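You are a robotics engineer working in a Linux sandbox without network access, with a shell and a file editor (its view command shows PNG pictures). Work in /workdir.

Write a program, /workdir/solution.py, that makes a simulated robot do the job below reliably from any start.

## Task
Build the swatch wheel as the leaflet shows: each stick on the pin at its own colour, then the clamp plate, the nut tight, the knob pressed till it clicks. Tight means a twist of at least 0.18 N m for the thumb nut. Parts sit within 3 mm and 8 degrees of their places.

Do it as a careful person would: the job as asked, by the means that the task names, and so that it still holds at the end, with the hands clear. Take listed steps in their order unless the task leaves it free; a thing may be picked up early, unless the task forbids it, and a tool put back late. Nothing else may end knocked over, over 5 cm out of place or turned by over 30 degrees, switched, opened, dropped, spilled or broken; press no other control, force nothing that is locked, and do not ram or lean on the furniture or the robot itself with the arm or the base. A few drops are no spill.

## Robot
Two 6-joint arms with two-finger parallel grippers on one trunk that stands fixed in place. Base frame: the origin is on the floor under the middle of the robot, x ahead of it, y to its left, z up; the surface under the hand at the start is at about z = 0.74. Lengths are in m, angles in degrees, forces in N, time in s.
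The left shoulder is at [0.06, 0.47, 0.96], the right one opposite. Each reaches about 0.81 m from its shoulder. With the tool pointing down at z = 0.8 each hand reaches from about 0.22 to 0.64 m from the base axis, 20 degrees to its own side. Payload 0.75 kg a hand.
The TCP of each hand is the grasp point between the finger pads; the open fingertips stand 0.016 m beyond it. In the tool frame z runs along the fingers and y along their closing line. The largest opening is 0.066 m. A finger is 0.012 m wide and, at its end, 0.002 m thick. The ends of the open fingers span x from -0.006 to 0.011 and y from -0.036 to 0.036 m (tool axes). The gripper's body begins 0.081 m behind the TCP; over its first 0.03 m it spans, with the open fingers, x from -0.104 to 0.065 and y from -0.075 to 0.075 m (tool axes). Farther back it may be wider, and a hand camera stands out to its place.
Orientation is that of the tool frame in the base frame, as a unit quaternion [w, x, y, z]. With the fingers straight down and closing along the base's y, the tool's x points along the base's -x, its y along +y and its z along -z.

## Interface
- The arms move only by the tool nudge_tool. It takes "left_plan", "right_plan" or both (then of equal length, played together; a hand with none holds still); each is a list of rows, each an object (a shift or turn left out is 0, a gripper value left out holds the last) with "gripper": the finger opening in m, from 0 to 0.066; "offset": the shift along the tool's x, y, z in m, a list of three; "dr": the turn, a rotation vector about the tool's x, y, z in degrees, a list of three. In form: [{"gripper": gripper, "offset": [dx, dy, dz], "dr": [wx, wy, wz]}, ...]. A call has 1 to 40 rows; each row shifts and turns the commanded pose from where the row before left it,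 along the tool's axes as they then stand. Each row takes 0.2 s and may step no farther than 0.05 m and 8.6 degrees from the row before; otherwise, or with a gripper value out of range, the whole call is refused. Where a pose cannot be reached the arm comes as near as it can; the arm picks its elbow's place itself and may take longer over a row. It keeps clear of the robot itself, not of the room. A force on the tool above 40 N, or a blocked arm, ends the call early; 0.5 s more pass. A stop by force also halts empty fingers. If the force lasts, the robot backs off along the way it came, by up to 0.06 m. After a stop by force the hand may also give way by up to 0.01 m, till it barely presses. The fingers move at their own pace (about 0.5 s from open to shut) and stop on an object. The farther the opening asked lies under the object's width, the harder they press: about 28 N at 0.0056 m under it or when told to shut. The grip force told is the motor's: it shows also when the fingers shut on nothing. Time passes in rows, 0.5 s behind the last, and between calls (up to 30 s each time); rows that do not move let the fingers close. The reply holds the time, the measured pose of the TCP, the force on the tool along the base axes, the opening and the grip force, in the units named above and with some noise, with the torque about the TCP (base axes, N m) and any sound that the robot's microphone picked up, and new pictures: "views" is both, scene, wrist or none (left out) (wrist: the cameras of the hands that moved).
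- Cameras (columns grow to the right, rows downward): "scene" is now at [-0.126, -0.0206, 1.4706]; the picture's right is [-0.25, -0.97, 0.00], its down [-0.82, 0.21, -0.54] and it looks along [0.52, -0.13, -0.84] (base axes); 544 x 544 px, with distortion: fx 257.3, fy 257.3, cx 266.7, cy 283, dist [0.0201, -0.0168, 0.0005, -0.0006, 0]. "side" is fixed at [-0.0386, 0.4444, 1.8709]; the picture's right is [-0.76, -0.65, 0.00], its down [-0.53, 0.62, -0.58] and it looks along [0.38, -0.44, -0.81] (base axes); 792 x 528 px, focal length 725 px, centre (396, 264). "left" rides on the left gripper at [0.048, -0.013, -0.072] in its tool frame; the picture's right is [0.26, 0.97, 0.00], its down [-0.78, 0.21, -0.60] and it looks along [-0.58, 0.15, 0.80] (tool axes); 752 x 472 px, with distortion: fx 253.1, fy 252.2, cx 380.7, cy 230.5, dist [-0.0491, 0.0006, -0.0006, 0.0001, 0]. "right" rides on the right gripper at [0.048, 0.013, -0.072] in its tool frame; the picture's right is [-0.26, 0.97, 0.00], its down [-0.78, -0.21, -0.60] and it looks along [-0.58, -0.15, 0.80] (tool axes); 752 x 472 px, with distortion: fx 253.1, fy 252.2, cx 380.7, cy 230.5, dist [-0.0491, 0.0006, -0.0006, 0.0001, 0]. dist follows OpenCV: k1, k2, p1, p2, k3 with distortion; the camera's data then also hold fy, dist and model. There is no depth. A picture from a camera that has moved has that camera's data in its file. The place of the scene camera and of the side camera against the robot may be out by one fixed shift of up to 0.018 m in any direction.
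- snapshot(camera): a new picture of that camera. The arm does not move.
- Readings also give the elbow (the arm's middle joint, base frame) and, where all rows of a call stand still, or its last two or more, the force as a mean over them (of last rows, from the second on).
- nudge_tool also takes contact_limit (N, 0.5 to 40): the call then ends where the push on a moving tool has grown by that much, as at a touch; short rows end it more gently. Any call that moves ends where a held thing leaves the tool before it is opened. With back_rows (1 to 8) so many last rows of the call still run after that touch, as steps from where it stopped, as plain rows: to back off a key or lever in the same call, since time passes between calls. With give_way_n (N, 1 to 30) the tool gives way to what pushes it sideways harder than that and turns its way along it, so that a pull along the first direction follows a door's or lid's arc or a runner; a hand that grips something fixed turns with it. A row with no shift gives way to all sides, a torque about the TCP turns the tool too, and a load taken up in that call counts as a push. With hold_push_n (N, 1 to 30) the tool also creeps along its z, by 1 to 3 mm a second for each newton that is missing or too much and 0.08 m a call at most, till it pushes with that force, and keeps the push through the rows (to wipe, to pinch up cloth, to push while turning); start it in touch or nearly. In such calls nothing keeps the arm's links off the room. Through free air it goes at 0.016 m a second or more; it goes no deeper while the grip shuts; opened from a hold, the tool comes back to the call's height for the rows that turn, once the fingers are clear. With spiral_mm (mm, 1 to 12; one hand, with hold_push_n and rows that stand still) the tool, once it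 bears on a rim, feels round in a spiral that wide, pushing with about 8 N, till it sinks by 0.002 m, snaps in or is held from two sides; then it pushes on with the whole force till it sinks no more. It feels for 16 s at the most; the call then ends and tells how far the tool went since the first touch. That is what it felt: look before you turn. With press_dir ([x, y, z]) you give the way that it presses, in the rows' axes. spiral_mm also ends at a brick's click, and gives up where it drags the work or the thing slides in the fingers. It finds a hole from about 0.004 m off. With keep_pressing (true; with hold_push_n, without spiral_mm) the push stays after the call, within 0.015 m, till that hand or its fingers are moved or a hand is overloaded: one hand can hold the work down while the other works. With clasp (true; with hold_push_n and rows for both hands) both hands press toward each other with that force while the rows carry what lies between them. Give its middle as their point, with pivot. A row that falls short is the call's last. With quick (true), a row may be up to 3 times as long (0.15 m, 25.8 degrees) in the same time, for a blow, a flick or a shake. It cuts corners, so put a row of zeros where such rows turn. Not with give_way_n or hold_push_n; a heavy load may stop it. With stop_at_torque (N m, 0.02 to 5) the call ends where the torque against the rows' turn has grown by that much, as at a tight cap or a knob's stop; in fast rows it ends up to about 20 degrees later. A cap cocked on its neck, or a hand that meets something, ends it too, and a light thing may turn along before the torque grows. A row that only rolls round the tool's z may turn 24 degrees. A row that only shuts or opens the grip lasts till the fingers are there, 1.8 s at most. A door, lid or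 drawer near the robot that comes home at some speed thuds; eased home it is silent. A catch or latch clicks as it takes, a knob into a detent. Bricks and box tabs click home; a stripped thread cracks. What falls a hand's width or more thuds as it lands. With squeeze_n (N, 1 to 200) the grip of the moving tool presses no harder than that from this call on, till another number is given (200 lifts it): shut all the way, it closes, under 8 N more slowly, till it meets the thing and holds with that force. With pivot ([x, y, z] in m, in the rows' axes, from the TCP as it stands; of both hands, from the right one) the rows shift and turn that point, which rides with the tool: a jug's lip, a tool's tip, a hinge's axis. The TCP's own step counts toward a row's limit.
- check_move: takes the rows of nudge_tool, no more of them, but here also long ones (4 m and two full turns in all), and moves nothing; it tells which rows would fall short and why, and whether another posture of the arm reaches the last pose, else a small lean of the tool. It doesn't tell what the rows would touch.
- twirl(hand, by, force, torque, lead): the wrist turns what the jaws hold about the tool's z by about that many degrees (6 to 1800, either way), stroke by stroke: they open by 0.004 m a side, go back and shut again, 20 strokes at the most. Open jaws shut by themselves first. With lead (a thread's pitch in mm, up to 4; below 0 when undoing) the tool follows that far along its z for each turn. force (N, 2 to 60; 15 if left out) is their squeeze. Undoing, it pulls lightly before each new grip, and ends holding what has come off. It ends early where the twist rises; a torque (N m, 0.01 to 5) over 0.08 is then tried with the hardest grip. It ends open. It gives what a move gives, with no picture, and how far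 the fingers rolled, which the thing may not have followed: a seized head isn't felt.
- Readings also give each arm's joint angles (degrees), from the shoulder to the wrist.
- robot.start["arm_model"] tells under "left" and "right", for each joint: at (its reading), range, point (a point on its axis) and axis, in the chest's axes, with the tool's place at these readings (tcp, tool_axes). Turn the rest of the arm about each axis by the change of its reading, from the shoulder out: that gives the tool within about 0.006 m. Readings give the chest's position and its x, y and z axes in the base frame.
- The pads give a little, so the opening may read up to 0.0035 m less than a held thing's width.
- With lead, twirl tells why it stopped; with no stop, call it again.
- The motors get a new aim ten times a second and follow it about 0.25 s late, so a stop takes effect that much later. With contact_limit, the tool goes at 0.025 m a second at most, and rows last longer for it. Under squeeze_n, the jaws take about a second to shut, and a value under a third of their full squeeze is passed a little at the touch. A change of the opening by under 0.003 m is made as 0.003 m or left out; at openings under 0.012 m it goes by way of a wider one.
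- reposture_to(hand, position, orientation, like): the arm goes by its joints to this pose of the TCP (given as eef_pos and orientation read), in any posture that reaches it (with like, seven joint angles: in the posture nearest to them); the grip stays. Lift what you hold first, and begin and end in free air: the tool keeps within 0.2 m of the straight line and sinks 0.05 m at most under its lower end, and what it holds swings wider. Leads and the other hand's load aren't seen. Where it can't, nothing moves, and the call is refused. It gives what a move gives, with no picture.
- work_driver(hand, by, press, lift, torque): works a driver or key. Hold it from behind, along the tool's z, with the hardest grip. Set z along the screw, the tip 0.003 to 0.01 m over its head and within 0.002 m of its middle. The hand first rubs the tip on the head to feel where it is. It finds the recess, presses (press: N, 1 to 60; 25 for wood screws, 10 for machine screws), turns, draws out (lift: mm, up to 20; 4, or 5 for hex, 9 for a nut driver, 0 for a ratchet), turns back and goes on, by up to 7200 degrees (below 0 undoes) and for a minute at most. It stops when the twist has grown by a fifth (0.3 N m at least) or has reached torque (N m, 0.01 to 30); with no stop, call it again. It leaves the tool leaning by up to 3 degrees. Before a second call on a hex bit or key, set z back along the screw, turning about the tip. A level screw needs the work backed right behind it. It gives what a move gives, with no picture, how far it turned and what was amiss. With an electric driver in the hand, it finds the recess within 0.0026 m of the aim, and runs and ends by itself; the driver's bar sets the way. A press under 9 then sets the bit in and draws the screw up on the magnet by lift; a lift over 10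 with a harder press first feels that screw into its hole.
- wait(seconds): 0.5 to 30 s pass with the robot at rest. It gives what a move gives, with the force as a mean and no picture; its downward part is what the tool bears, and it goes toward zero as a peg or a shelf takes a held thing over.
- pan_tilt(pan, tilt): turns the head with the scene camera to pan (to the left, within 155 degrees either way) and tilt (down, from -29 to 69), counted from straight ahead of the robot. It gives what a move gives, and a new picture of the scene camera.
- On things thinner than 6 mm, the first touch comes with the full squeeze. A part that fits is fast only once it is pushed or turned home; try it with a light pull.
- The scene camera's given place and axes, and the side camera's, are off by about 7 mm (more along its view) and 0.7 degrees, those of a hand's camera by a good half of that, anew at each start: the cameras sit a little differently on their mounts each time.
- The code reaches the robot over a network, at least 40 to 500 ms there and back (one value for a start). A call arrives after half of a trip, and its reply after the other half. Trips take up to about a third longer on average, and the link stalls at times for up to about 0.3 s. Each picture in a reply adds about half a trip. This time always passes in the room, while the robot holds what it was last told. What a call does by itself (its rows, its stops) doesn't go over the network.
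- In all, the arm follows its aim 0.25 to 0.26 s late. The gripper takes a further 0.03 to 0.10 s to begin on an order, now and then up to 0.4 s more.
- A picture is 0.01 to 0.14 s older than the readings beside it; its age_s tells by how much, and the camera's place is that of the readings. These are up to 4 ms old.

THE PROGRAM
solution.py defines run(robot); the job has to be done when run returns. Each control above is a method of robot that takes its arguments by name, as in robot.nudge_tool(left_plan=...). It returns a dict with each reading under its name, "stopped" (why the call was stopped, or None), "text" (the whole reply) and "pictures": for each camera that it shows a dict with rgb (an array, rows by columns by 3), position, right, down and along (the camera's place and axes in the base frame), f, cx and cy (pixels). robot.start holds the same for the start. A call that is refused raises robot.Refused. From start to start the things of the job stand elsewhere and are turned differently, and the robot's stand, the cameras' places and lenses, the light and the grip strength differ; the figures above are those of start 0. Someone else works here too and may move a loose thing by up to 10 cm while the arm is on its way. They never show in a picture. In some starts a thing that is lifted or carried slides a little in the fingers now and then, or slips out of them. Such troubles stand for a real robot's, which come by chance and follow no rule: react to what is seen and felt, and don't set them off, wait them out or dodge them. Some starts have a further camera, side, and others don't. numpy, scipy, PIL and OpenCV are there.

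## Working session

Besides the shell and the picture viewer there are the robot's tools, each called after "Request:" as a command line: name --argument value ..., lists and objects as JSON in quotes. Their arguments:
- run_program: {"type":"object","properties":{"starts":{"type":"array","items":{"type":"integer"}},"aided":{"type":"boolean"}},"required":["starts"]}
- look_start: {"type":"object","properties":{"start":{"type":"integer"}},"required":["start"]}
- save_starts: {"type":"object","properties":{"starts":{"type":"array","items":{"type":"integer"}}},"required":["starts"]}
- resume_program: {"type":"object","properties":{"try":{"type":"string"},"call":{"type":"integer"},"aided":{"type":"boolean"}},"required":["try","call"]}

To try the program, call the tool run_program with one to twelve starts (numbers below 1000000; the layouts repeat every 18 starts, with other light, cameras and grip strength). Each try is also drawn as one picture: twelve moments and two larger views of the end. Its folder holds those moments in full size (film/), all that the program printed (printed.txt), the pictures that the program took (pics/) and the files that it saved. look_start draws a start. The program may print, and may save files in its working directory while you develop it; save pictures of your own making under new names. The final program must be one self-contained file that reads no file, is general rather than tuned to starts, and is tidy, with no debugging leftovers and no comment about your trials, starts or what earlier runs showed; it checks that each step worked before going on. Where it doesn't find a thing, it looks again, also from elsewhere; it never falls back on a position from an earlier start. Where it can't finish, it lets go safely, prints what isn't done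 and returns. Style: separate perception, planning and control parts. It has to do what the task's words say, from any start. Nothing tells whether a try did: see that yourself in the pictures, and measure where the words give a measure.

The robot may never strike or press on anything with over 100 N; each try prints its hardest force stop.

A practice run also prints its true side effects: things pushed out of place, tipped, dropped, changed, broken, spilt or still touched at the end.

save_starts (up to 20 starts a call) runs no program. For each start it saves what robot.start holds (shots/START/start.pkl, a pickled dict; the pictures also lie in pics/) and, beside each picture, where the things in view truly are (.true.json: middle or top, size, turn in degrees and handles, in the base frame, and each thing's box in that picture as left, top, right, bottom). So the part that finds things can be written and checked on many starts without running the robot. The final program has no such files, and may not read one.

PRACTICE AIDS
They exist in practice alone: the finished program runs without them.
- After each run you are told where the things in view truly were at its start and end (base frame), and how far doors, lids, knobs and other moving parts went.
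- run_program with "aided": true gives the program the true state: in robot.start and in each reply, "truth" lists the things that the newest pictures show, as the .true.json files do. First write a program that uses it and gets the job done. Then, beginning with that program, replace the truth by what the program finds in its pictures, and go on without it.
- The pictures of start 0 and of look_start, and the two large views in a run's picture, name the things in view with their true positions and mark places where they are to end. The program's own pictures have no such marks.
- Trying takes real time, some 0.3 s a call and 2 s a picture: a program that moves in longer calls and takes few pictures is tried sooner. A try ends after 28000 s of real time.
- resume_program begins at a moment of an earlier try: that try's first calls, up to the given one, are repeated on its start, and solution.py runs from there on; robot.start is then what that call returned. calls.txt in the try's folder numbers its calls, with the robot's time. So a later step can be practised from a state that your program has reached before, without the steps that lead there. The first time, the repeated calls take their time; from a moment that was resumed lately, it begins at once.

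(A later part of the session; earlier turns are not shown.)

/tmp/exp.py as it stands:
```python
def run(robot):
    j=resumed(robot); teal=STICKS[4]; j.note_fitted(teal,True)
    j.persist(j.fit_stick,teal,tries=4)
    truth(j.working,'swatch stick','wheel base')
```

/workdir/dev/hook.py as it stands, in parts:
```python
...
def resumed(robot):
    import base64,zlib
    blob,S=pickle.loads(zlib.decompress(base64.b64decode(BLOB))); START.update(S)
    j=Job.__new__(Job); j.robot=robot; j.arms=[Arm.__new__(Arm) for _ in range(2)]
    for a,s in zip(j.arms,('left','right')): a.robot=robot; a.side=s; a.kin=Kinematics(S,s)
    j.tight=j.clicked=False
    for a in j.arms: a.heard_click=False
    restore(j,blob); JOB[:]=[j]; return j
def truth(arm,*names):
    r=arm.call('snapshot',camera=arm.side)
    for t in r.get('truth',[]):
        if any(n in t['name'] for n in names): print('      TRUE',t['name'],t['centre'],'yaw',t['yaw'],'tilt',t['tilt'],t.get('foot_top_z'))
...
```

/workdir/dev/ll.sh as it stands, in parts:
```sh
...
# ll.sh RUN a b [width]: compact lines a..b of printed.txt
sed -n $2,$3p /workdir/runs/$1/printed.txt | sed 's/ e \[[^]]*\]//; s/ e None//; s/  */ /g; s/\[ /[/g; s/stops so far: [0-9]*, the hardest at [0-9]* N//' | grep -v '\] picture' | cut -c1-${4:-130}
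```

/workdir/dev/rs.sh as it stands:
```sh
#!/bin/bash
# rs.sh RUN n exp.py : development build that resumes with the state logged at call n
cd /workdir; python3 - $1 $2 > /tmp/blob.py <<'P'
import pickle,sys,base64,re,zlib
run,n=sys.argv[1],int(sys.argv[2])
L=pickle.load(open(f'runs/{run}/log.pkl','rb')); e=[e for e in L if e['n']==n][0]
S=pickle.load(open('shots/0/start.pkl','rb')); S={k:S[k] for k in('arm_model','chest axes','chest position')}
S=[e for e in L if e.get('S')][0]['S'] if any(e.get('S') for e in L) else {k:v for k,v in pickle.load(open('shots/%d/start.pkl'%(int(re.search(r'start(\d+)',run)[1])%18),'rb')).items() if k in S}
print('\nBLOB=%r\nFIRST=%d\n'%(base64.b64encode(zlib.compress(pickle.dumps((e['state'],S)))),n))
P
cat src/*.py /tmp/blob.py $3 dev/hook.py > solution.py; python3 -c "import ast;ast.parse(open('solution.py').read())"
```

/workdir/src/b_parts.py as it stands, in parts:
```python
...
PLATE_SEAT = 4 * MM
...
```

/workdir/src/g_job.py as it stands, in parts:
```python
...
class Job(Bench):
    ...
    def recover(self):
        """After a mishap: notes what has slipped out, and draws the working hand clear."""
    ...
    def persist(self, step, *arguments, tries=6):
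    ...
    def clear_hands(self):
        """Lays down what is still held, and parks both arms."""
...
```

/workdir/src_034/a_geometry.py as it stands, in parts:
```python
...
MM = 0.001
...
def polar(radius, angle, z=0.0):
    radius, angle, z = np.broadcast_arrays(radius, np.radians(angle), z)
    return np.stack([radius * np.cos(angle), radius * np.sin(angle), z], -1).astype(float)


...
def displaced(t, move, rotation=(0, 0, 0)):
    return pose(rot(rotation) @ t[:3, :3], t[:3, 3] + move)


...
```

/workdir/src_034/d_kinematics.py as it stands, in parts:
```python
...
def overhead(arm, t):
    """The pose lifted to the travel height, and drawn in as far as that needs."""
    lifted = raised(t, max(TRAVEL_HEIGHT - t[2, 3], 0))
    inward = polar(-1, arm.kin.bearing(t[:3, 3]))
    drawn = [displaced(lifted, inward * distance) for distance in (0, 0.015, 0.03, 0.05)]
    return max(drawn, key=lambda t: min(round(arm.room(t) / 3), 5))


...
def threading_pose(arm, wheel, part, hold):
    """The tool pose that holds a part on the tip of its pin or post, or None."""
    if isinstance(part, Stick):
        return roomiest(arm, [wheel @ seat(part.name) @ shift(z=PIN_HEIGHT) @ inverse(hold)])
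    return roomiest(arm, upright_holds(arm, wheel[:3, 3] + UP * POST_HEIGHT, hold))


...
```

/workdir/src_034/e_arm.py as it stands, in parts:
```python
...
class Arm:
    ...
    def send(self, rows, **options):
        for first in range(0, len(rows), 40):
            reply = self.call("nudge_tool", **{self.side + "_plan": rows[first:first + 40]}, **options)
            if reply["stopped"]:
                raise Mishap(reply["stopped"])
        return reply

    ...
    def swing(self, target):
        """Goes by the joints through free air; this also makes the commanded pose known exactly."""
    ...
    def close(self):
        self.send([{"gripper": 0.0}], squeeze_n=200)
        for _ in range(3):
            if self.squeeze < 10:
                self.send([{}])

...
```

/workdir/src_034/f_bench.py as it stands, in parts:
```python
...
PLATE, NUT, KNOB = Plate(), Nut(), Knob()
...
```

```bash
cd /workdir; ls -d runs/0[23]*_* | wc -l; for f in runs/0[23]*_*/printed.txt; do awk -v f=$f '/^# /{if($2!="recover")last=$0} /^  \[.*\] [lr] /{pl=$0} /Trying again.*(left the tool|slipped out)/{print f, last, substr(pl,1,50)}' $f; done; cat runs/02[6-9]_*/printed.txt runs/034*/printed.txt | grep "Trying again" | sed 's/row [0-9]*//; s/at [0-9]* N//; s/\(red\|orange\|yellow\|green\|teal\|blue\|purple\|pink\|brown\|black\) stick/stick/' | cut -c1-110 | sort | uniq -c | sort -rn
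```

```text
96
runs/026_start39/printed.txt # thread_pin left   [212 321] l 2 [304.8 -52.7 792.3] e [ 0.1  1.6 -
runs/026_start39/printed.txt # thread_pin left   [569 804] l 2 [346.1  45.2 792.3] e [ 0.2  0.9  
runs/027_start47/printed.txt # take left clamp plate   [378 743] l 5 [592.6 160.4 871.8] e [0. 0. 0. 0.
runs/027_start65/printed.txt # take left clamp plate   [368 632] l repost [465.   34.9 881. ] e None q 
runs/029_start95/printed.txt # take left clamp plate   [421 763] l 5 [605.9 268.  867.8] e [0. 0. 0. 0.
runs/034_start123/printed.txt # move_wheel   [42 66] r 28 [478.5 -20.5 800.7] e [0. 0. 0. 0. 
     15 Trying again: the wheel has moved
     14 Trying again: the stick is not on its pin
     14 Trying again: the fingers have lost the nut
     10 Trying again: the stick is not where it was
     10 Trying again: the stick does not go onto its pin
     10 Trying again: a place is out of reach
      4 Trying again: the stick is nowhere to be seen
      2 Trying again: the stick has slipped out
      2 Trying again: stopped in  (left hand): the held thing left the tool; the commanded pose is now the measured on
      2 Trying again: stopped in  (left hand): the force on the tool passed its limit  (the readings are from after th
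      1 Trying again: the stick has tipped in the fingers
      1 Trying again: the stick does not go on
      1 Trying again: the gem knob is not where it was
      1 Trying again: the fingers have missed the nut
      1 Trying again: stopped in  (right hand): the held thing left the tool; the commanded pose is now the measured o
      1 Trying again: stopped (left hand): the held thing left the tool; the commanded pose is now the measured one
```

```bash
cd /workdir; for r in 029_start95 027_start47 027_start65; do echo == $r; grep -B9 -A16 "Trying again.*left the tool" runs/$r/printed.txt | grep -v "^# \|picture" | cut -c1-140 | sed 's/ e \[[^]]*\]//' | awk 'NR<9 || /find|held/'; done
```

```text
== 029_start95
    find clamp plate [602.7 267.3 750.4] -> [608.9 268.5 745.8] tilt(-0.2 -0.3) yaw 3.1 s0.92 n99
  [415 752] l 7 [608.1 269.2 789.4] q [22 57 49 -3 71  0] F [4.6, -0.9, 3.4] g 50.0 0 tw -0.03
  [416 754] l 5 [607.5 268.2 774.2] q [22 59 49 -3 69  0] F [-1.6, 1.2, 2.8] g 50.0 0 tw -0.04
  [417 755] l 2 [607.8 268.2 771.9] q [22 59 49 -3 69  0] F [1.2, -0.2, 3.4] g 50.0 0 tw -0.04
  [418 756] l 1 [607.5 267.8 771.8] q [22 59 49 -3 69  0] F [-1.7, 1.6, 3.0] g 19.6 32 tw 0.00
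  [419 758] l 4 [606.1 268.3 793.9] q [22 57 48 -3 73  0] F [-2.1, 0.9, -6.1] g 19.6 33 tw 0.04
    held_pose clamp plate False -> [-1.4  0.3 26.5] tilt(0.0 0.7) yaw 156.8
  [421 763] l 5 [605.9 268.  867.8] q [22 53 41 -2 84 -1] F [7.8, -3.2, 0.9] g 0.0 22 tw -0.02 stopped in row 5 (left 
Trying again: stopped in row 5 (left hand): the held thing left the tool; the commanded pose is now the measured one
    find clamp plate [605.9 268.  746. ] -> [608.  266.  744.6] tilt(0.3 -0.3) yaw 0.0 s0.91 n92
    find clamp plate [608.  266.  744.6] -> [607.6 265.2 745.2] tilt(-0.2 -0.1) yaw 0.0 s0.87 n94
    held_pose clamp plate False -> [-0.5  0.2 26. ] tilt(0.2 0.6) yaw 159.7
== 027_start47
    find clamp plate [610.3 154.8 749.4] -> [612.1 149.2 746. ] tilt(-0.3 0.7) yaw 0.1 s0.76 n82
  [372 732] l 7 [607.6 152.1 790.3] q [30 59 47  1 57  1] F [-1.1, 0.2, 2.2] g 51.3 0 tw -0.06
  [373 734] l 5 [607.4 151.5 777.8] q [30 60 47  2 56  1] F [3.5, -3.0, 2.6] g 51.3 0 tw -0.04
  [374 736] l 2 [607.4 151.5 774.2] q [30 61 47  2 55  1] F [3.9, -1.2, 3.6] g 51.3 0 tw -0.02
  [375 737] l 1 [606.8 151.1 773.4] q [30 61 47  2 56  2] F [-13.9, 8.1, 3.9] g 19.8 24 tw 0.04
  [376 739] l 4 [604.8 152.4 795.7] q [30 59 46  2 59  1] F [-1.2, 0.7, -5.3] g 19.8 23 tw 0.02
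    held_pose clamp plate False -> [ 3.3  0.2 27. ] tilt(-16.4 0.1) yaw 149.0
  [378 743] l 5 [592.6 160.4 871.8] q [30 49 50  1 65  2] F [-12.4, 7.2, -1.8] g 0.0 18 tw 0.01 stopped in row 5 (left
Trying again: stopped in row 5 (left hand): the held thing left the tool; the commanded pose is now the measured one
    find clamp plate [592.6 160.4 746. ] -> [603.4 152.8 746.6] tilt(-0.6 1.2) yaw 0.0 s0.73 n79
    find clamp plate [603.4 152.8 746.6] -> [601.6 123.2 747.2] tilt(-0.1 0.6) yaw 1.0 s0.74 n75
    find clamp plate [601.6 123.2 747.2] -> [601.6 123.1 746.2] tilt(-0.5 0.5) yaw -0.0 s0.77 n83
== 027_start65
  [361 622] l 7 [607.5 151.  791.5] q [30 58 48  2 56  1] F [-0.3, 0.3, 3.0] g 51.0 0 tw -0.08
  [362 623] l 5 [607.2 150.9 778.5] q [30 59 49  2 54  1] F [3.0, -1.0, 2.4] g 51.0 0 tw -0.02
  [363 625] l 3 [606.7 151.1 772.5] q [30 60 49  2 54  1] F [2.8, -1.6, 3.3] g 51.0 0 tw -0.07
  [364 626] l 1 [606.5 150.7 772.5] q [30 60 49  2 54  1] F [-2.3, 0.7, 3.2] g 19.6 33 tw 0.00
  [365 627] l 4 [605.4 150.6 796.6] q [30 58 49  2 57  1] F [8.7, -5.0, -5.9] g 19.6 33 tw 0.02
    held_pose clamp plate False -> [ 3.2  0.2 26.6] tilt(-17.3 -0.2) yaw 148.1
  [367 630] l 5 [604.1 151.5 868. ] q [30 53 43  1 67  1] F [-0.3, 0.7, -6.0] g 19.6 33 tw 0.01
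  [368 632] l repost [465.   34.9 881. ] e None q [47 42 63  1 58  1] F [-9.8, 11.7, -1.5] g 0.0 24 tw -0.01 heard: thud stopped (left hand)
Trying again: stopped (left hand): the held thing left the tool; the commanded pose is now the measured one
    find clamp plate [465.   34.9 746. ] -> [479.9  25.4 738.3] tilt(-0.2 0.1) yaw -1.5 s0.88 n95
    find clamp plate [479.9  25.4 738.3] -> [480.2  26.2 740.2] tilt(0.3 -0.3) yaw -0.0 s0.97 n105
```

```bash
cd /workdir; grep -A22 "# put_on_post clamp" runs/034_start120/printed.txt | cut -c1-120; cat > dev/xd.tpl <<'P'
def run(robot):
    j=resumed(robot); arm=j.working; part=arm.held
    t=threading_pose(arm,j.wheel,part,arm.hold)
    arm.swing(overhead(arm,displaced(t,polar(DIST*MM,ANG))))
    arm.send([{"gripper":0.04}]); arm.close()
    truth(arm,'plate')
    j.recover()
    try: j.persist(j.put_on_post, PLATE, PLATE_SEAT)
    except Mishap as m: print('Stopping',m)
    j.clear_hands()
P
cat > dev/xd.sh <<'P'
#!/bin/bash
cd /workdir; sed "s/DIST/$3/; s/ANG/$4/" dev/xd.tpl > /tmp/xd.py; dev/rs.sh $1 $2 /tmp/xd.py
P
chmod +x dev/xd.sh
```

```text
# put_on_post clamp plate
# take left clamp plate
  [431 598] l repost [593.1 290.5 878.7] e None q [17 50 45  4 86 -3] F [-16.3, 5.4, -1.2] g 65.5 0 tw -0.00
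  [432 600] l 8 [608.1 286.8 816.6] e [ 0.1 -0.2 -0.8  0.2  0.5 -0.1] q [17 58 41  4 82 -3] F [-7.2, 2.9, 2.2] g 65.5 0 
  [433] picture
    find clamp plate [608.2 287.4 749.6] -> [609.9 291.8 747.1] tilt(0.0 0.1) yaw 5.4 s0.90 n97
  [434 602] l 7 [609.8 291.8 792.8] e [ 0.1 -0.3 -0.5  0.1  0.1  0.2] q [16 60 42  4 79 -3] F [4.3, -0.9, 1.7] g 49.6 0 
  [435 604] l 6 [610.4 291.7 777.6] e [ 0.1 -0.3 -0.2  0.1 -0.1  0.2] q [16 61 42  4 77 -3] F [3.3, -1.2, 3.2] g 49.6 0 
  [436 606] l 3 [608.5 292.1 769.9] e [ 0.1 -0.6 -0.2  0.2 -0.4  0. ] q [16 62 42  4 77 -3] F [-11.4, 3.9, 2.6] g 49.6 0
  [437 606] l 1 [608.4 292.1 769.6] e [ 0.1 -0.6 -0.2  0.2 -0.3  0. ] q [16 62 43  4 77 -3] F [-14.5, 4.1, 2.6] g 19.6 3
  [438 608] l 4 [606.2 292.3 794.4] e [ 0.2 -2.9 -1.1 -0.1  0.3  0.4] q [16 60 42  4 80 -3] F [-1.1, 0.8, -5.3] g 19.6 3
  [439] picture
    held_pose clamp plate False -> [-2.5  0.2 24.1] tilt(0.2 -0.0) yaw 156.8
  [440 610] l 4 [592.  297.2 872. ] e [ 0.1 -2.7 -0.5  0.   0.6  0.2] q [16 51 45  4 86 -3] F [19.8, -5.5, -2.6] g 19.6 
  [441 612] l repost [306.5   2.7 873.9] e None q [61 41 62  4 78 -3] F [8.3, -14.2, -1.7] g 19.6 32 tw -0.01
  [442] picture
    held_pose clamp plate False -> [-2.6  0.2 24.2] tilt(-0.3 -0.9) yaw 156.8
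    find_wheel True -> [305.2   0.8 783.6] tilt(-0.0 -0.0) yaw -109.3 s0.90 n112
# thread left
  [443 615] l 7 [304.6   3.3 861.6] e [ 0.2 -0.4 -0.1  0.2 -0.3  0.2] q [60 41 65  5 75 -4] F [2.3, -2.1, 4.1] g 19.6 34
  [444] picture
    held_pose clamp plate False -> [-2.7  0.3 24.5] tilt(0.0 0.1) yaw 156.8
    find_wheel True -> [305.3   0.9 783.6] tilt(-0.1 -0.1) yaw -109.2 s0.88 n110
```

```bash
cd /workdir; dev/xd.sh 034_start120 440 60 45
```

```text
(no output)
```

Request:
resume_program --try "034_start120" --call 440 --aided true

```text
start 120: the program ran to its end; ended at 669 s after 50 calls; force stops 0; side effects: none; picture: runs/035_start120/film.png
truly, at the start (base frame, m): swatch wheel base middle [0.57, -0.039, 0.784], turned 162.0 degrees; swatch stick middle [0.506, -0.27, 0.759], turned -179.0 degrees; swatch stick middle [0.495, 0.293, 0.759], turned -177.0 degrees; swatch stick middle [0.504, -0.2, 0.759], turned -179.0 degrees; swatch stick middle [0.499, 0.223, 0.759], turned -177.0 degrees; swatch stick middle [0.507, -0.34, 0.759], turned -179.0 degrees; swatch stick middle [0.493, 0.328, 0.759], turned -177.0 degrees; swatch stick middle [0.505, -0.235, 0.759], turned -179.0 degrees; swatch stick middle [0.501, 0.188, 0.759], turned -177.0 degrees; swatch stick middle [0.506, -0.305, 0.759], turned -179.0 degrees; swatch stick middle [0.497, 0.258, 0.759], turned -177.0 degrees; clamp plate middle [0.613, 0.29, 0.756], turned 98.0 degrees; thumb nut middle [0.614, -0.207, 0.752], turned 21.0 degrees; gem knob middle [0.578, -0.276, 0.758], turned 7.0 degrees; left swatch board middle [0.546, 0.261, 0.748], turned -87.0 degrees; right swatch board middle [0.555, -0.269, 0.748], turned -89.0 degrees
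truly, at the end (base frame, m): swatch wheel base middle [0.305, -0.005, 0.784], turned 161.0 degrees; swatch stick middle [0.283, -0.07, 0.786], turned -109.0 degrees; swatch stick middle [0.249, -0.045, 0.786], turned -144.0 degrees; swatch stick middle [0.236, -0.005, 0.786], turned 179.0 degrees; swatch stick middle [0.25, 0.036, 0.786], turned 143.0 degrees; swatch stick middle [0.284, 0.061, 0.786], turned 107.0 degrees; swatch stick middle [0.327, 0.06, 0.786], turned 72.0 degrees; swatch stick middle [0.362, 0.035, 0.786], turned 35.0 degrees; swatch stick middle [0.374, -0.006, 0.786], turned 0.0 degrees; swatch stick middle [0.361, -0.046, 0.786], turned -37.0 degrees; swatch stick middle [0.326, -0.071, 0.786], turned -72.0 degrees; clamp plate middle [0.305, -0.005, 0.797], turned 50.0 degrees; thumb nut middle [0.614, -0.207, 0.752], turned 21.0 degrees; gem knob middle [0.578, -0.276, 0.758], turned 7.0 degrees; right swatch board middle [0.555, -0.269, 0.748], turned -89.0 degrees; left swatch board middle [0.546, 0.261, 0.748], turned -87.0 degrees
68 -4] F [0.3, 0.8, 2.4] g 19.6 33 tw 0.01
  [483 660] l 2 [304.7   1.8 811.5] e [ 0.3 -0.4 -0.2 -0.2  0.1  0.1] q [61 45 68  5 68 -4] F [0.8, 0.0, 3.9] g 19.6 33 tw 0.01
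  [484 661] l 1 [304.4   1.8 811. ] e [ 0.1 -0.5 -0.1  0.2  0.   0. ] q [61 45 68  4 68 -4] F [-1.5, 2.7, 2.9] g 30.5 0 tw 0.04
  [485 663] l 5 [304.7   2.6 845.6] e [ 0.1 -2.7 -0.6 -0.  -0.   0.3] q [61 42 66  4 73 -3] F [0.1, 1.6, -5.5] g 30.5 0 tw -0.02
  [486 664] l 1 [305.1   2.  847. ] e [ 0.1 -2.6 -0.4  0.  -0.2  0.2] q [61 42 66  4 73 -3] F [-0.8, 2.0, -4.8] g 65.5 0 tw -0.02
  [487] picture
    find_wheel True -> [305.2   1.1 783.5] tilt(0.0 -0.2) yaw -109.0 s0.91 n161
    height_on_post clamp plate -> 0.002474409404687128
# recover
  [488 665] l 1 [305.1   2.  847. ] e [ 0.1 -2.6 -0.4  0.  -0.2  0.2] q [61 42 66  4 73 -3] F [-1.1, 1.7, -4.8] g 65.5 0 tw -0.04
  [489 666] l 3 [305.5   2.8 875.8] e [ 0.1 -2.5 -1.1 -0.   0.5  0.3] q [61 40 64  4 77 -3] F [-0.5, 1.2, -5.4] g 65.5 0 tw -0.03
  [490 668] l repost [352.1 459.5 901.8] e None q [ -1  -4 126   4  58  -4] F [8.0, -1.0, -0.6] g 65.5 0 tw -0.06
cpu 6
```

```bash
cd /workdir; cat > dev/sm.sh <<'P'
#!/bin/bash
# short account of a run
grep -v '^ *$' /workdir/runs/$1*/printed.txt | grep -v '^  \[.*\] \([lr] \|picture\)\|offset\|find_wheel' | cut -c1-${3:-130} | uniq | head -${2:-40}
P
chmod +x dev/sm.sh; dev/sm.sh 035 22
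```

```text
      TRUE clamp plate [0.35, 0.036, 0.798] yaw 54.0 tilt 3 [0.786, 0.811]
# recover
# put_on_post clamp plate
    height_on_post clamp plate -> None
    find clamp plate [306.2   0.6 786. ] -> [350.9  42.6 788.9] tilt(-2.2 -2.4) yaw 0.1 s0.93 n100
# take left clamp plate
    find clamp plate [350.9  42.6 788.9] -> [349.7  42.3 788.7] tilt(-2.4 -3.0) yaw 0.9 s0.94 n101
    held_pose clamp plate False -> [-0.4  0.1 24.2] tilt(-0.9 -2.1) yaw 123.1
    held_pose clamp plate False -> [-0.4  0.2 24.3] tilt(-0.8 -0.8) yaw 123.1
# thread left
    held_pose clamp plate False -> [-0.4  0.2 24.3] tilt(-0.5 -0.4) yaw 123.1
    held_pose clamp plate True -> [-0.4  0.2 24.3] tilt(-0.6 -0.9) yaw 123.1
    height_on_post clamp plate -> 0.002474409404687128
# recover
cpu 6
```

```bash
cd /workdir && ls && wc -l src/*.py && cat dev/mk.sh && cat dev/sm.sh
```

```text
dev
pics
runs
shots
solution.py
src
src_020
src_021
src_023
src_026
src_027
src_028
src_029
src_034
start0
v
  100 src/a_geometry.py
   53 src/b_parts.py
  238 src/c1_view.py
  134 src/c2_wheel.py
  117 src/c3_stick.py
  216 src/c4_round.py
  290 src/d_kinematics.py
  309 src/e_arm.py
  296 src/f_bench.py
  324 src/g_job.py
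 2077 total
#!/bin/bash
# mk.sh [experiment]: development build with hooks
cd /workdir; cat src/[a-e]*.py $(ls src/[f-z]*.py 2>/dev/null) $1 dev/hook.py > solution.py; python3 -c "import ast;ast.parse(open('solution.py').read())"
#!/bin/bash
# short account of a run
grep -v '^ *$' /workdir/runs/$1*/printed.txt | grep -v '^  \[.*\] \([lr] \|picture\)\|offset\|find_wheel' | cut -c1-${3:-130} | uniq | head -${2:-40}
```

```bash
cd /workdir && cat src/g_job.py
```

```text
# ======================================================================================
# The job
# ======================================================================================

class Job(Bench):

    def __init__(self, robot):
        super().__init__(robot)
        self.tight = self.clicked = False

    def task(self, part):
        """The arm that is to fit a part, the part, and how it holds it or could hold it."""
        if arm := self.holder(part):
            return arm, part, [arm.hold]
        arm, lying = self.taker(part), self.lying[part]
        return arm, part, [expected_hold(part, grip, lying) for grip in grips_for(arm, part, lying)]

    # ---- Threading a part onto its pin or the post

    def bring(self, part):
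        """Fetches a part to above the wheel; gives the arm, and the part's pose on its peg's tip as from the wheel."""
        arm, _, _ = task = self.task(part)
        if arm.held is not part:
            self.present_wheel([task])
            self.take(arm, part)
        for _ in range(4):
            tasks = [self.task(part)]
            if room_for(tasks, self.wheel) <= 0 and bench_place(tasks, self.wheel) is None:
                self.set_down(arm)
                raise Mishap(f"the {part} sat badly in the fingers")
            self.present_wheel(tasks)
            self.travel(arm, threading_pose(arm, self.wheel, part, arm.hold))
            view = arm.look()
            self.check_hold(arm, view)
            if self.see_wheel(arm, view) and (t := threading_pose(arm, self.wheel, part, arm.hold)) is not None:
                return arm, inverse(self.wheel) @ t @ arm.hold
        raise Mishap("the wheel does not stay under the hand")

    def over(self, arm, tip, height):
        return raised(self.wheel @ tip, height) @ inverse(arm.hold)

    def offset(self, arm, tip, touched=False):
        """Where the held part's hole is seen to be from its peg's tip."""
        view = arm.look()
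        self.check_hold(arm, view, touched)
        if not self.see_wheel(arm, view):
            raise Mishap("the wheel has moved")
        if arm.room(self.over(arm, tip, 0)) < -2:
            raise Mishap(f"the {arm.held} has tipped in the fingers")
        return (arm.pose @ arm.hold - self.wheel @ tip)[:3, 3]

    def thread(self, arm, tip):
        """Tries a part's hole on its peg, place after place, till it slips on; lightly, since a part tips easily.

        The height at which it seems to touch shows how far the camera misjudges its distance.
        A part that does not go on is laid down, to be taken with a fresh grip.
        """
        part, touch, passed = arm.held, 0.5 * MM, -3.2 * MM
        arm.arrive(self.over(arm, tip, 6 * MM), via=[self.over(arm, tip, 0.03)])
        self.offset(arm, tip)
        for aside in SEEKING:
            ray = (arm.pose @ arm.hold - arm.pose @ arm.mount)[:3, 3]
            hole, goal = arm.hold[:3, 3], displaced(self.over(arm, tip, 0), aside + ray * touch / ray[2])
            arm.settle(raised(goal, 4 * MM), 0.6 * MM, hole)
            arm.feel_down(raised(goal, -6.5 * MM), hole)
            offset = self.offset(arm, tip, touched=True)
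            if offset[2] < passed and norm(offset[:2]) < 2.5 * MM:
                return
            height = np.clip(offset[2], -1.5 * MM, 3 * MM)
            touch, passed = (touch + 2 * height) / 3, max(passed, height - 5 * MM)
            arm.rise(9 * MM - min(offset[2], 0))
        self.set_down(arm)
        raise Mishap(f"the {part} does not go on")

    def let_go(self, arm):
        self.note_fitted(arm.held, True)
        arm.open(arm.held.width + 9 * MM)
        arm.rise(0.035)
        arm.open(WIDE_OPEN)

    # ---- Sticks

    def fit_stick(self, stick):
        if self.may_be_on_wheel(stick) and self.inspect_sticks([stick]):
            return
        arm, tip = self.bring(stick)
        self.thread(arm, tip)
        arm.ease_grip()
        arm.lower(self.over(arm, seat(stick.name), -MM), apply(arm.hold, (STICK_GRIP, 0, 0)), push=2 * MM)
        self.let_go(arm)
        if not self.inspect_sticks([stick]):
            raise Mishap(f"the {stick} is not on its pin")

    def inspect_sticks(self, sticks):
        """Looks till it is clear of each stick whether it is down on its pin; the others count as loose again."""
        leads, poses = dict.fromkeys(sticks, 0.0), {}
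        for view in self.views_of_wheel(self.working):
            for stick in sticks:
                if abs(leads[stick]) < SURE and (seen := stick_at_seat(view, self.wheel, stick)):
                    poses[stick], leads[stick] = seen[0], leads[stick] + seen[1]
            if min(map(abs, leads.values())) >= SURE:
                break
        for stick, lead in leads.items():
            self.note_fitted(stick, bool(lead > 0))
            if lead <= 0 and stick in poses:
                self.lying[stick] = poses[stick]
        return min(leads.values()) > 0

    def fit_sticks(self):
        tasks = self.persist(lambda: [self.task(stick) for stick in STICKS])
        self.persist(self.present_wheel, [])
        self.persist(self.align_arms)
        self.persist(self.present_wheel, tasks, 4)
        for _ in range(4):
            for stick in STICKS:
                if stick.name not in self.fitted:
                    self.persist(self.fit_stick, stick)
            if self.persist(self.inspect_sticks, STICKS):
                return
        raise Mishap("the sticks do not stay on their pins")

    # ---- Plate, nut and knob

    def inspect_post(self, part, height):
        """Looks till a round part is seen on the post at about a height; tells whether it is."""
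        seen = (height_on_post(view, self.wheel, part, [height]) for view in self.views_of_wheel(self.working))
        return any(found is not None and abs(found - height) < 4 * MM for found in seen)

    def is_on_post(self, part, height):
        """Brings the books up to date on a part that has left the hand, on purpose or by slipping out."""
        if self.may_be_on_wheel(part):
            self.note_fitted(part, self.inspect_post(part, height))
        return part.name in self.fitted

    def put_on_post(self, part, rest):
        """Slides a part down the post to the height where it rests."""
        if self.is_on_post(part, rest):
            return
        arm, tip = self.bring(part)
        self.thread(arm, tip)
        for height in np.arange(rest - MM, POST_HEIGHT - 0.008, 0.011)[::-1]:
            if arm.lower(self.over(arm, tip, height - POST_HEIGHT), arm.hold[:3, 3], push=3 * MM) > 3 * MM:
                break
        self.let_go(arm)
        if not self.is_on_post(part, rest):
            raise Mishap(f"the {part} is not down on the post")

    def upright_arm(self):
        """The arm for work on the post with the fingers straight down, and the wheel within its reach."""
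        arm = max(self.arms, key=lambda arm: (room_to_thread(arm, self.wheel, NUT, NUT_HOLD) > 0, arm is self.working))
        self.present_wheel([(arm, NUT, [NUT_HOLD])])
        return arm

    def reach_for_nut(self):
        """Brings an open hand straight down about the nut."""
        arm = self.upright_arm()
        self.travel(arm, turning_grip(arm, self.wheel, NUT_START))
        arm.arrive(raised(turning_grip(arm, self.wheel, NUT_START), 0.035), gap=WIDE_OPEN)
        view = arm.look()
        if not self.see_wheel(arm, view):
            raise Mishap("the wheel has moved")
        height = height_on_post(arm.as_now(view), self.wheel, NUT, (NUT_START, NUT_SEAT)) or NUT_START
        grip = turning_grip(arm, self.wheel, np.clip(height, NUT_SEAT, NUT_START))
        arm.settle(raised(grip, 0.016), 1.1 * MM, tries=4, gap=NUT.width + 0.012)
        arm.lower(grip, push=3 * MM)
        return arm

    @staticmethod
    def turn_nut(arm, angle, **options):
        went = arm.roll(angle, **options)
        if not arm.grips(NUT.width):
            raise Mishap("the fingers have lost the nut")
        return went

    @staticmethod
    def grip_nut(arm):
        """Winds the open hand back and takes a fresh grip; gives the twist that the wrist's own friction shows."""
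        if arm.squeeze > 5:
            arm.open(NUT.width + 0.01)
        if arm.q[5] > 10 - STROKE / 2:
            arm.roll(-STROKE / 2 - arm.q[5])
        friction = np.clip(abs(arm.twist), 0.05, 0.09)
        arm.close()
        if not arm.grips(NUT.width):
            raise Mishap("the fingers have missed the nut")
        return friction

    def run_nut_down(self, arm):
        """Turns the nut briskly, stroke by stroke, till it meets the plate."""
        friction = self.grip_nut(arm)
        for _ in range(20):
            if self.turn_nut(arm, STROKE / 2 - arm.q[5], stop_at_torque=0.1):
                friction = self.grip_nut(arm)
                continue
            for _ in range(2):
                self.turn_nut(arm, 4)
                if arm.twist > friction + TIGHT / 2:
                    return friction
        raise Mishap("the nut does not come down")

    def draw_nut_tight(self, arm, friction):
        """Turns on by small steps till the twist is well over the one asked for; bears down to keep the wheel still.

        The twist reads noisily, so the fewer readings vouch for it, the higher their mean has to be.
        """
        lowest = arm.pose[2, 3] - 4 * MM
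        for force, share in ((3, 1.0), (4.5, 0.95), (6, 0.9)):
            arm.bear_down(force)
            twists, tight = [0.0], False
            while not tight and len(twists) < 18 and arm.q[5] < STROKE / 2 + 15 and arm.pose[2, 3] > lowest:
                self.turn_nut(arm, 4)
                twists.append(arm.twist - friction)
                tight = any(sum(twists[-count:]) / count > share * margin * TIGHT
                            for count, margin in ((2, 1.7), (3, 1.4), (5, 1.25)))
            arm.relax()
            if tight:
                return
            if arm.pose[2, 3] <= lowest:
                raise Mishap("the fingers have slid down the nut")
            friction = self.grip_nut(arm)
        raise Mishap("the nut does not get tight")

    def tighten_nut(self):
        arm = self.reach_for_nut()
        self.draw_nut_tight(arm, self.run_nut_down(arm))
        arm.open(NUT.width + 0.01)
        arm.rise(0.04)
        arm.open(WIDE_OPEN)
        if not self.inspect_post(NUT, NUT_SEAT + MM):
            raise Mishap("the nut is stiff, but not down on the plate")
        self.tight = True

    def press_with_fingertips(self):
        arm = self.upright_arm()
        self.travel(arm, pressing_pose(arm, self.wheel))
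        arm.arrive(raised(pressing_pose(arm, self.wheel), 0.025), gap=WIDE_OPEN)
        if not self.see_wheel(arm):
            raise Mishap("the wheel has moved")
        arm.close()
        arm.settle(raised(pressing_pose(arm, self.wheel), 8 * MM), MM)
        arm.lower(raised(pressing_pose(arm, self.wheel), 2 * MM), push=MM)
        arm.press(-PAD[:3, 3], 33, shove=0.02)
        arm.rise(0.025)
        arm.open(WIDE_OPEN)

    def fit_knob(self):
        """Sets the knob on lightly, as the pads would slide under a hard push; the fingertips press it home."""
        if not self.is_on_post(KNOB, KNOB_SEAT + MM):
            arm, tip = self.bring(KNOB)
            for each in self.arms:
                each.heard_click = False
            self.thread(arm, tip)
            arm.press(arm.hold[:3, 3], 9)
            self.let_go(arm)
            if not self.is_on_post(KNOB, KNOB_SEAT + MM):
                raise Mishap("the knob is not on the post")
        if not any(arm.heard_click for arm in self.arms):
            self.press_with_fingertips()
        self.clicked = any(arm.heard_click for arm in self.arms)
        if not self.clicked:
            raise Mishap("the knob has not clicked")

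    # ---- The whole

    def recover(self):
        """After a mishap: notes what has slipped out, and draws the working hand clear."""
        arm = self.working
        if arm is None:
            return
        if arm.held and not arm.grips(arm.held.width):
            self.forget(arm.held, arm.pose[:3, 3])
            arm.held = None
        if not arm.held and arm.gap > 2 * MM:
            arm.open(float(np.clip(arm.gap + 8 * MM, 0.02, WIDE_OPEN)))
        if arm.pose[2, 3] < TRAVEL_HEIGHT - 0.02:
            arm.rise(0.03)

    def persist(self, step, *arguments, tries=6):
        for left in reversed(range(tries)):
            try:
                return step(*arguments)
            except Mishap as mishap:
                if not left:
                    raise
                print(f"Trying again: {mishap}")
            with suppress(Mishap):
                self.recover()

    def build(self):
        self.persist(self.calibrate)
        self.persist(self.locate_wheel)
        self.fit_sticks()
        self.persist(self.put_on_post, PLATE, PLATE_SEAT)
        self.persist(self.put_on_post, NUT, NUT_START)
        self.persist(self.tighten_nut, tries=4)
        self.persist(self.fit_knob)

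    def clear_hands(self):
        """Lays down what is still held, and parks both arms."""
        with suppress(Mishap):
            self.recover()
        for arm in self.arms:
            if arm.held:
                with suppress(Mishap):
                    self.persist(lambda: arm.held and self.set_down(arm), tries=3)
        if self.working:
            with suppress(Mishap):
                self.persist(self.working.fly, parking(self.working), tries=3)

    def undone(self):
        missing = [f"the {part} is not fitted" for part in PARTS if part.name not in self.fitted]
        return missing + ["the nut is not tight"] * (not self.tight) + ["the knob has not clicked"] * (not self.clicked)


def run(robot):
    job = Job(robot)
    try:
        job.build()
    except Mishap as mishap:
        print(f"Stopping: {mishap}")
    job.clear_hands()
    print("Not done: " + "; ".join(job.undone()) if job.undone() else "The swatch wheel is built.")
```

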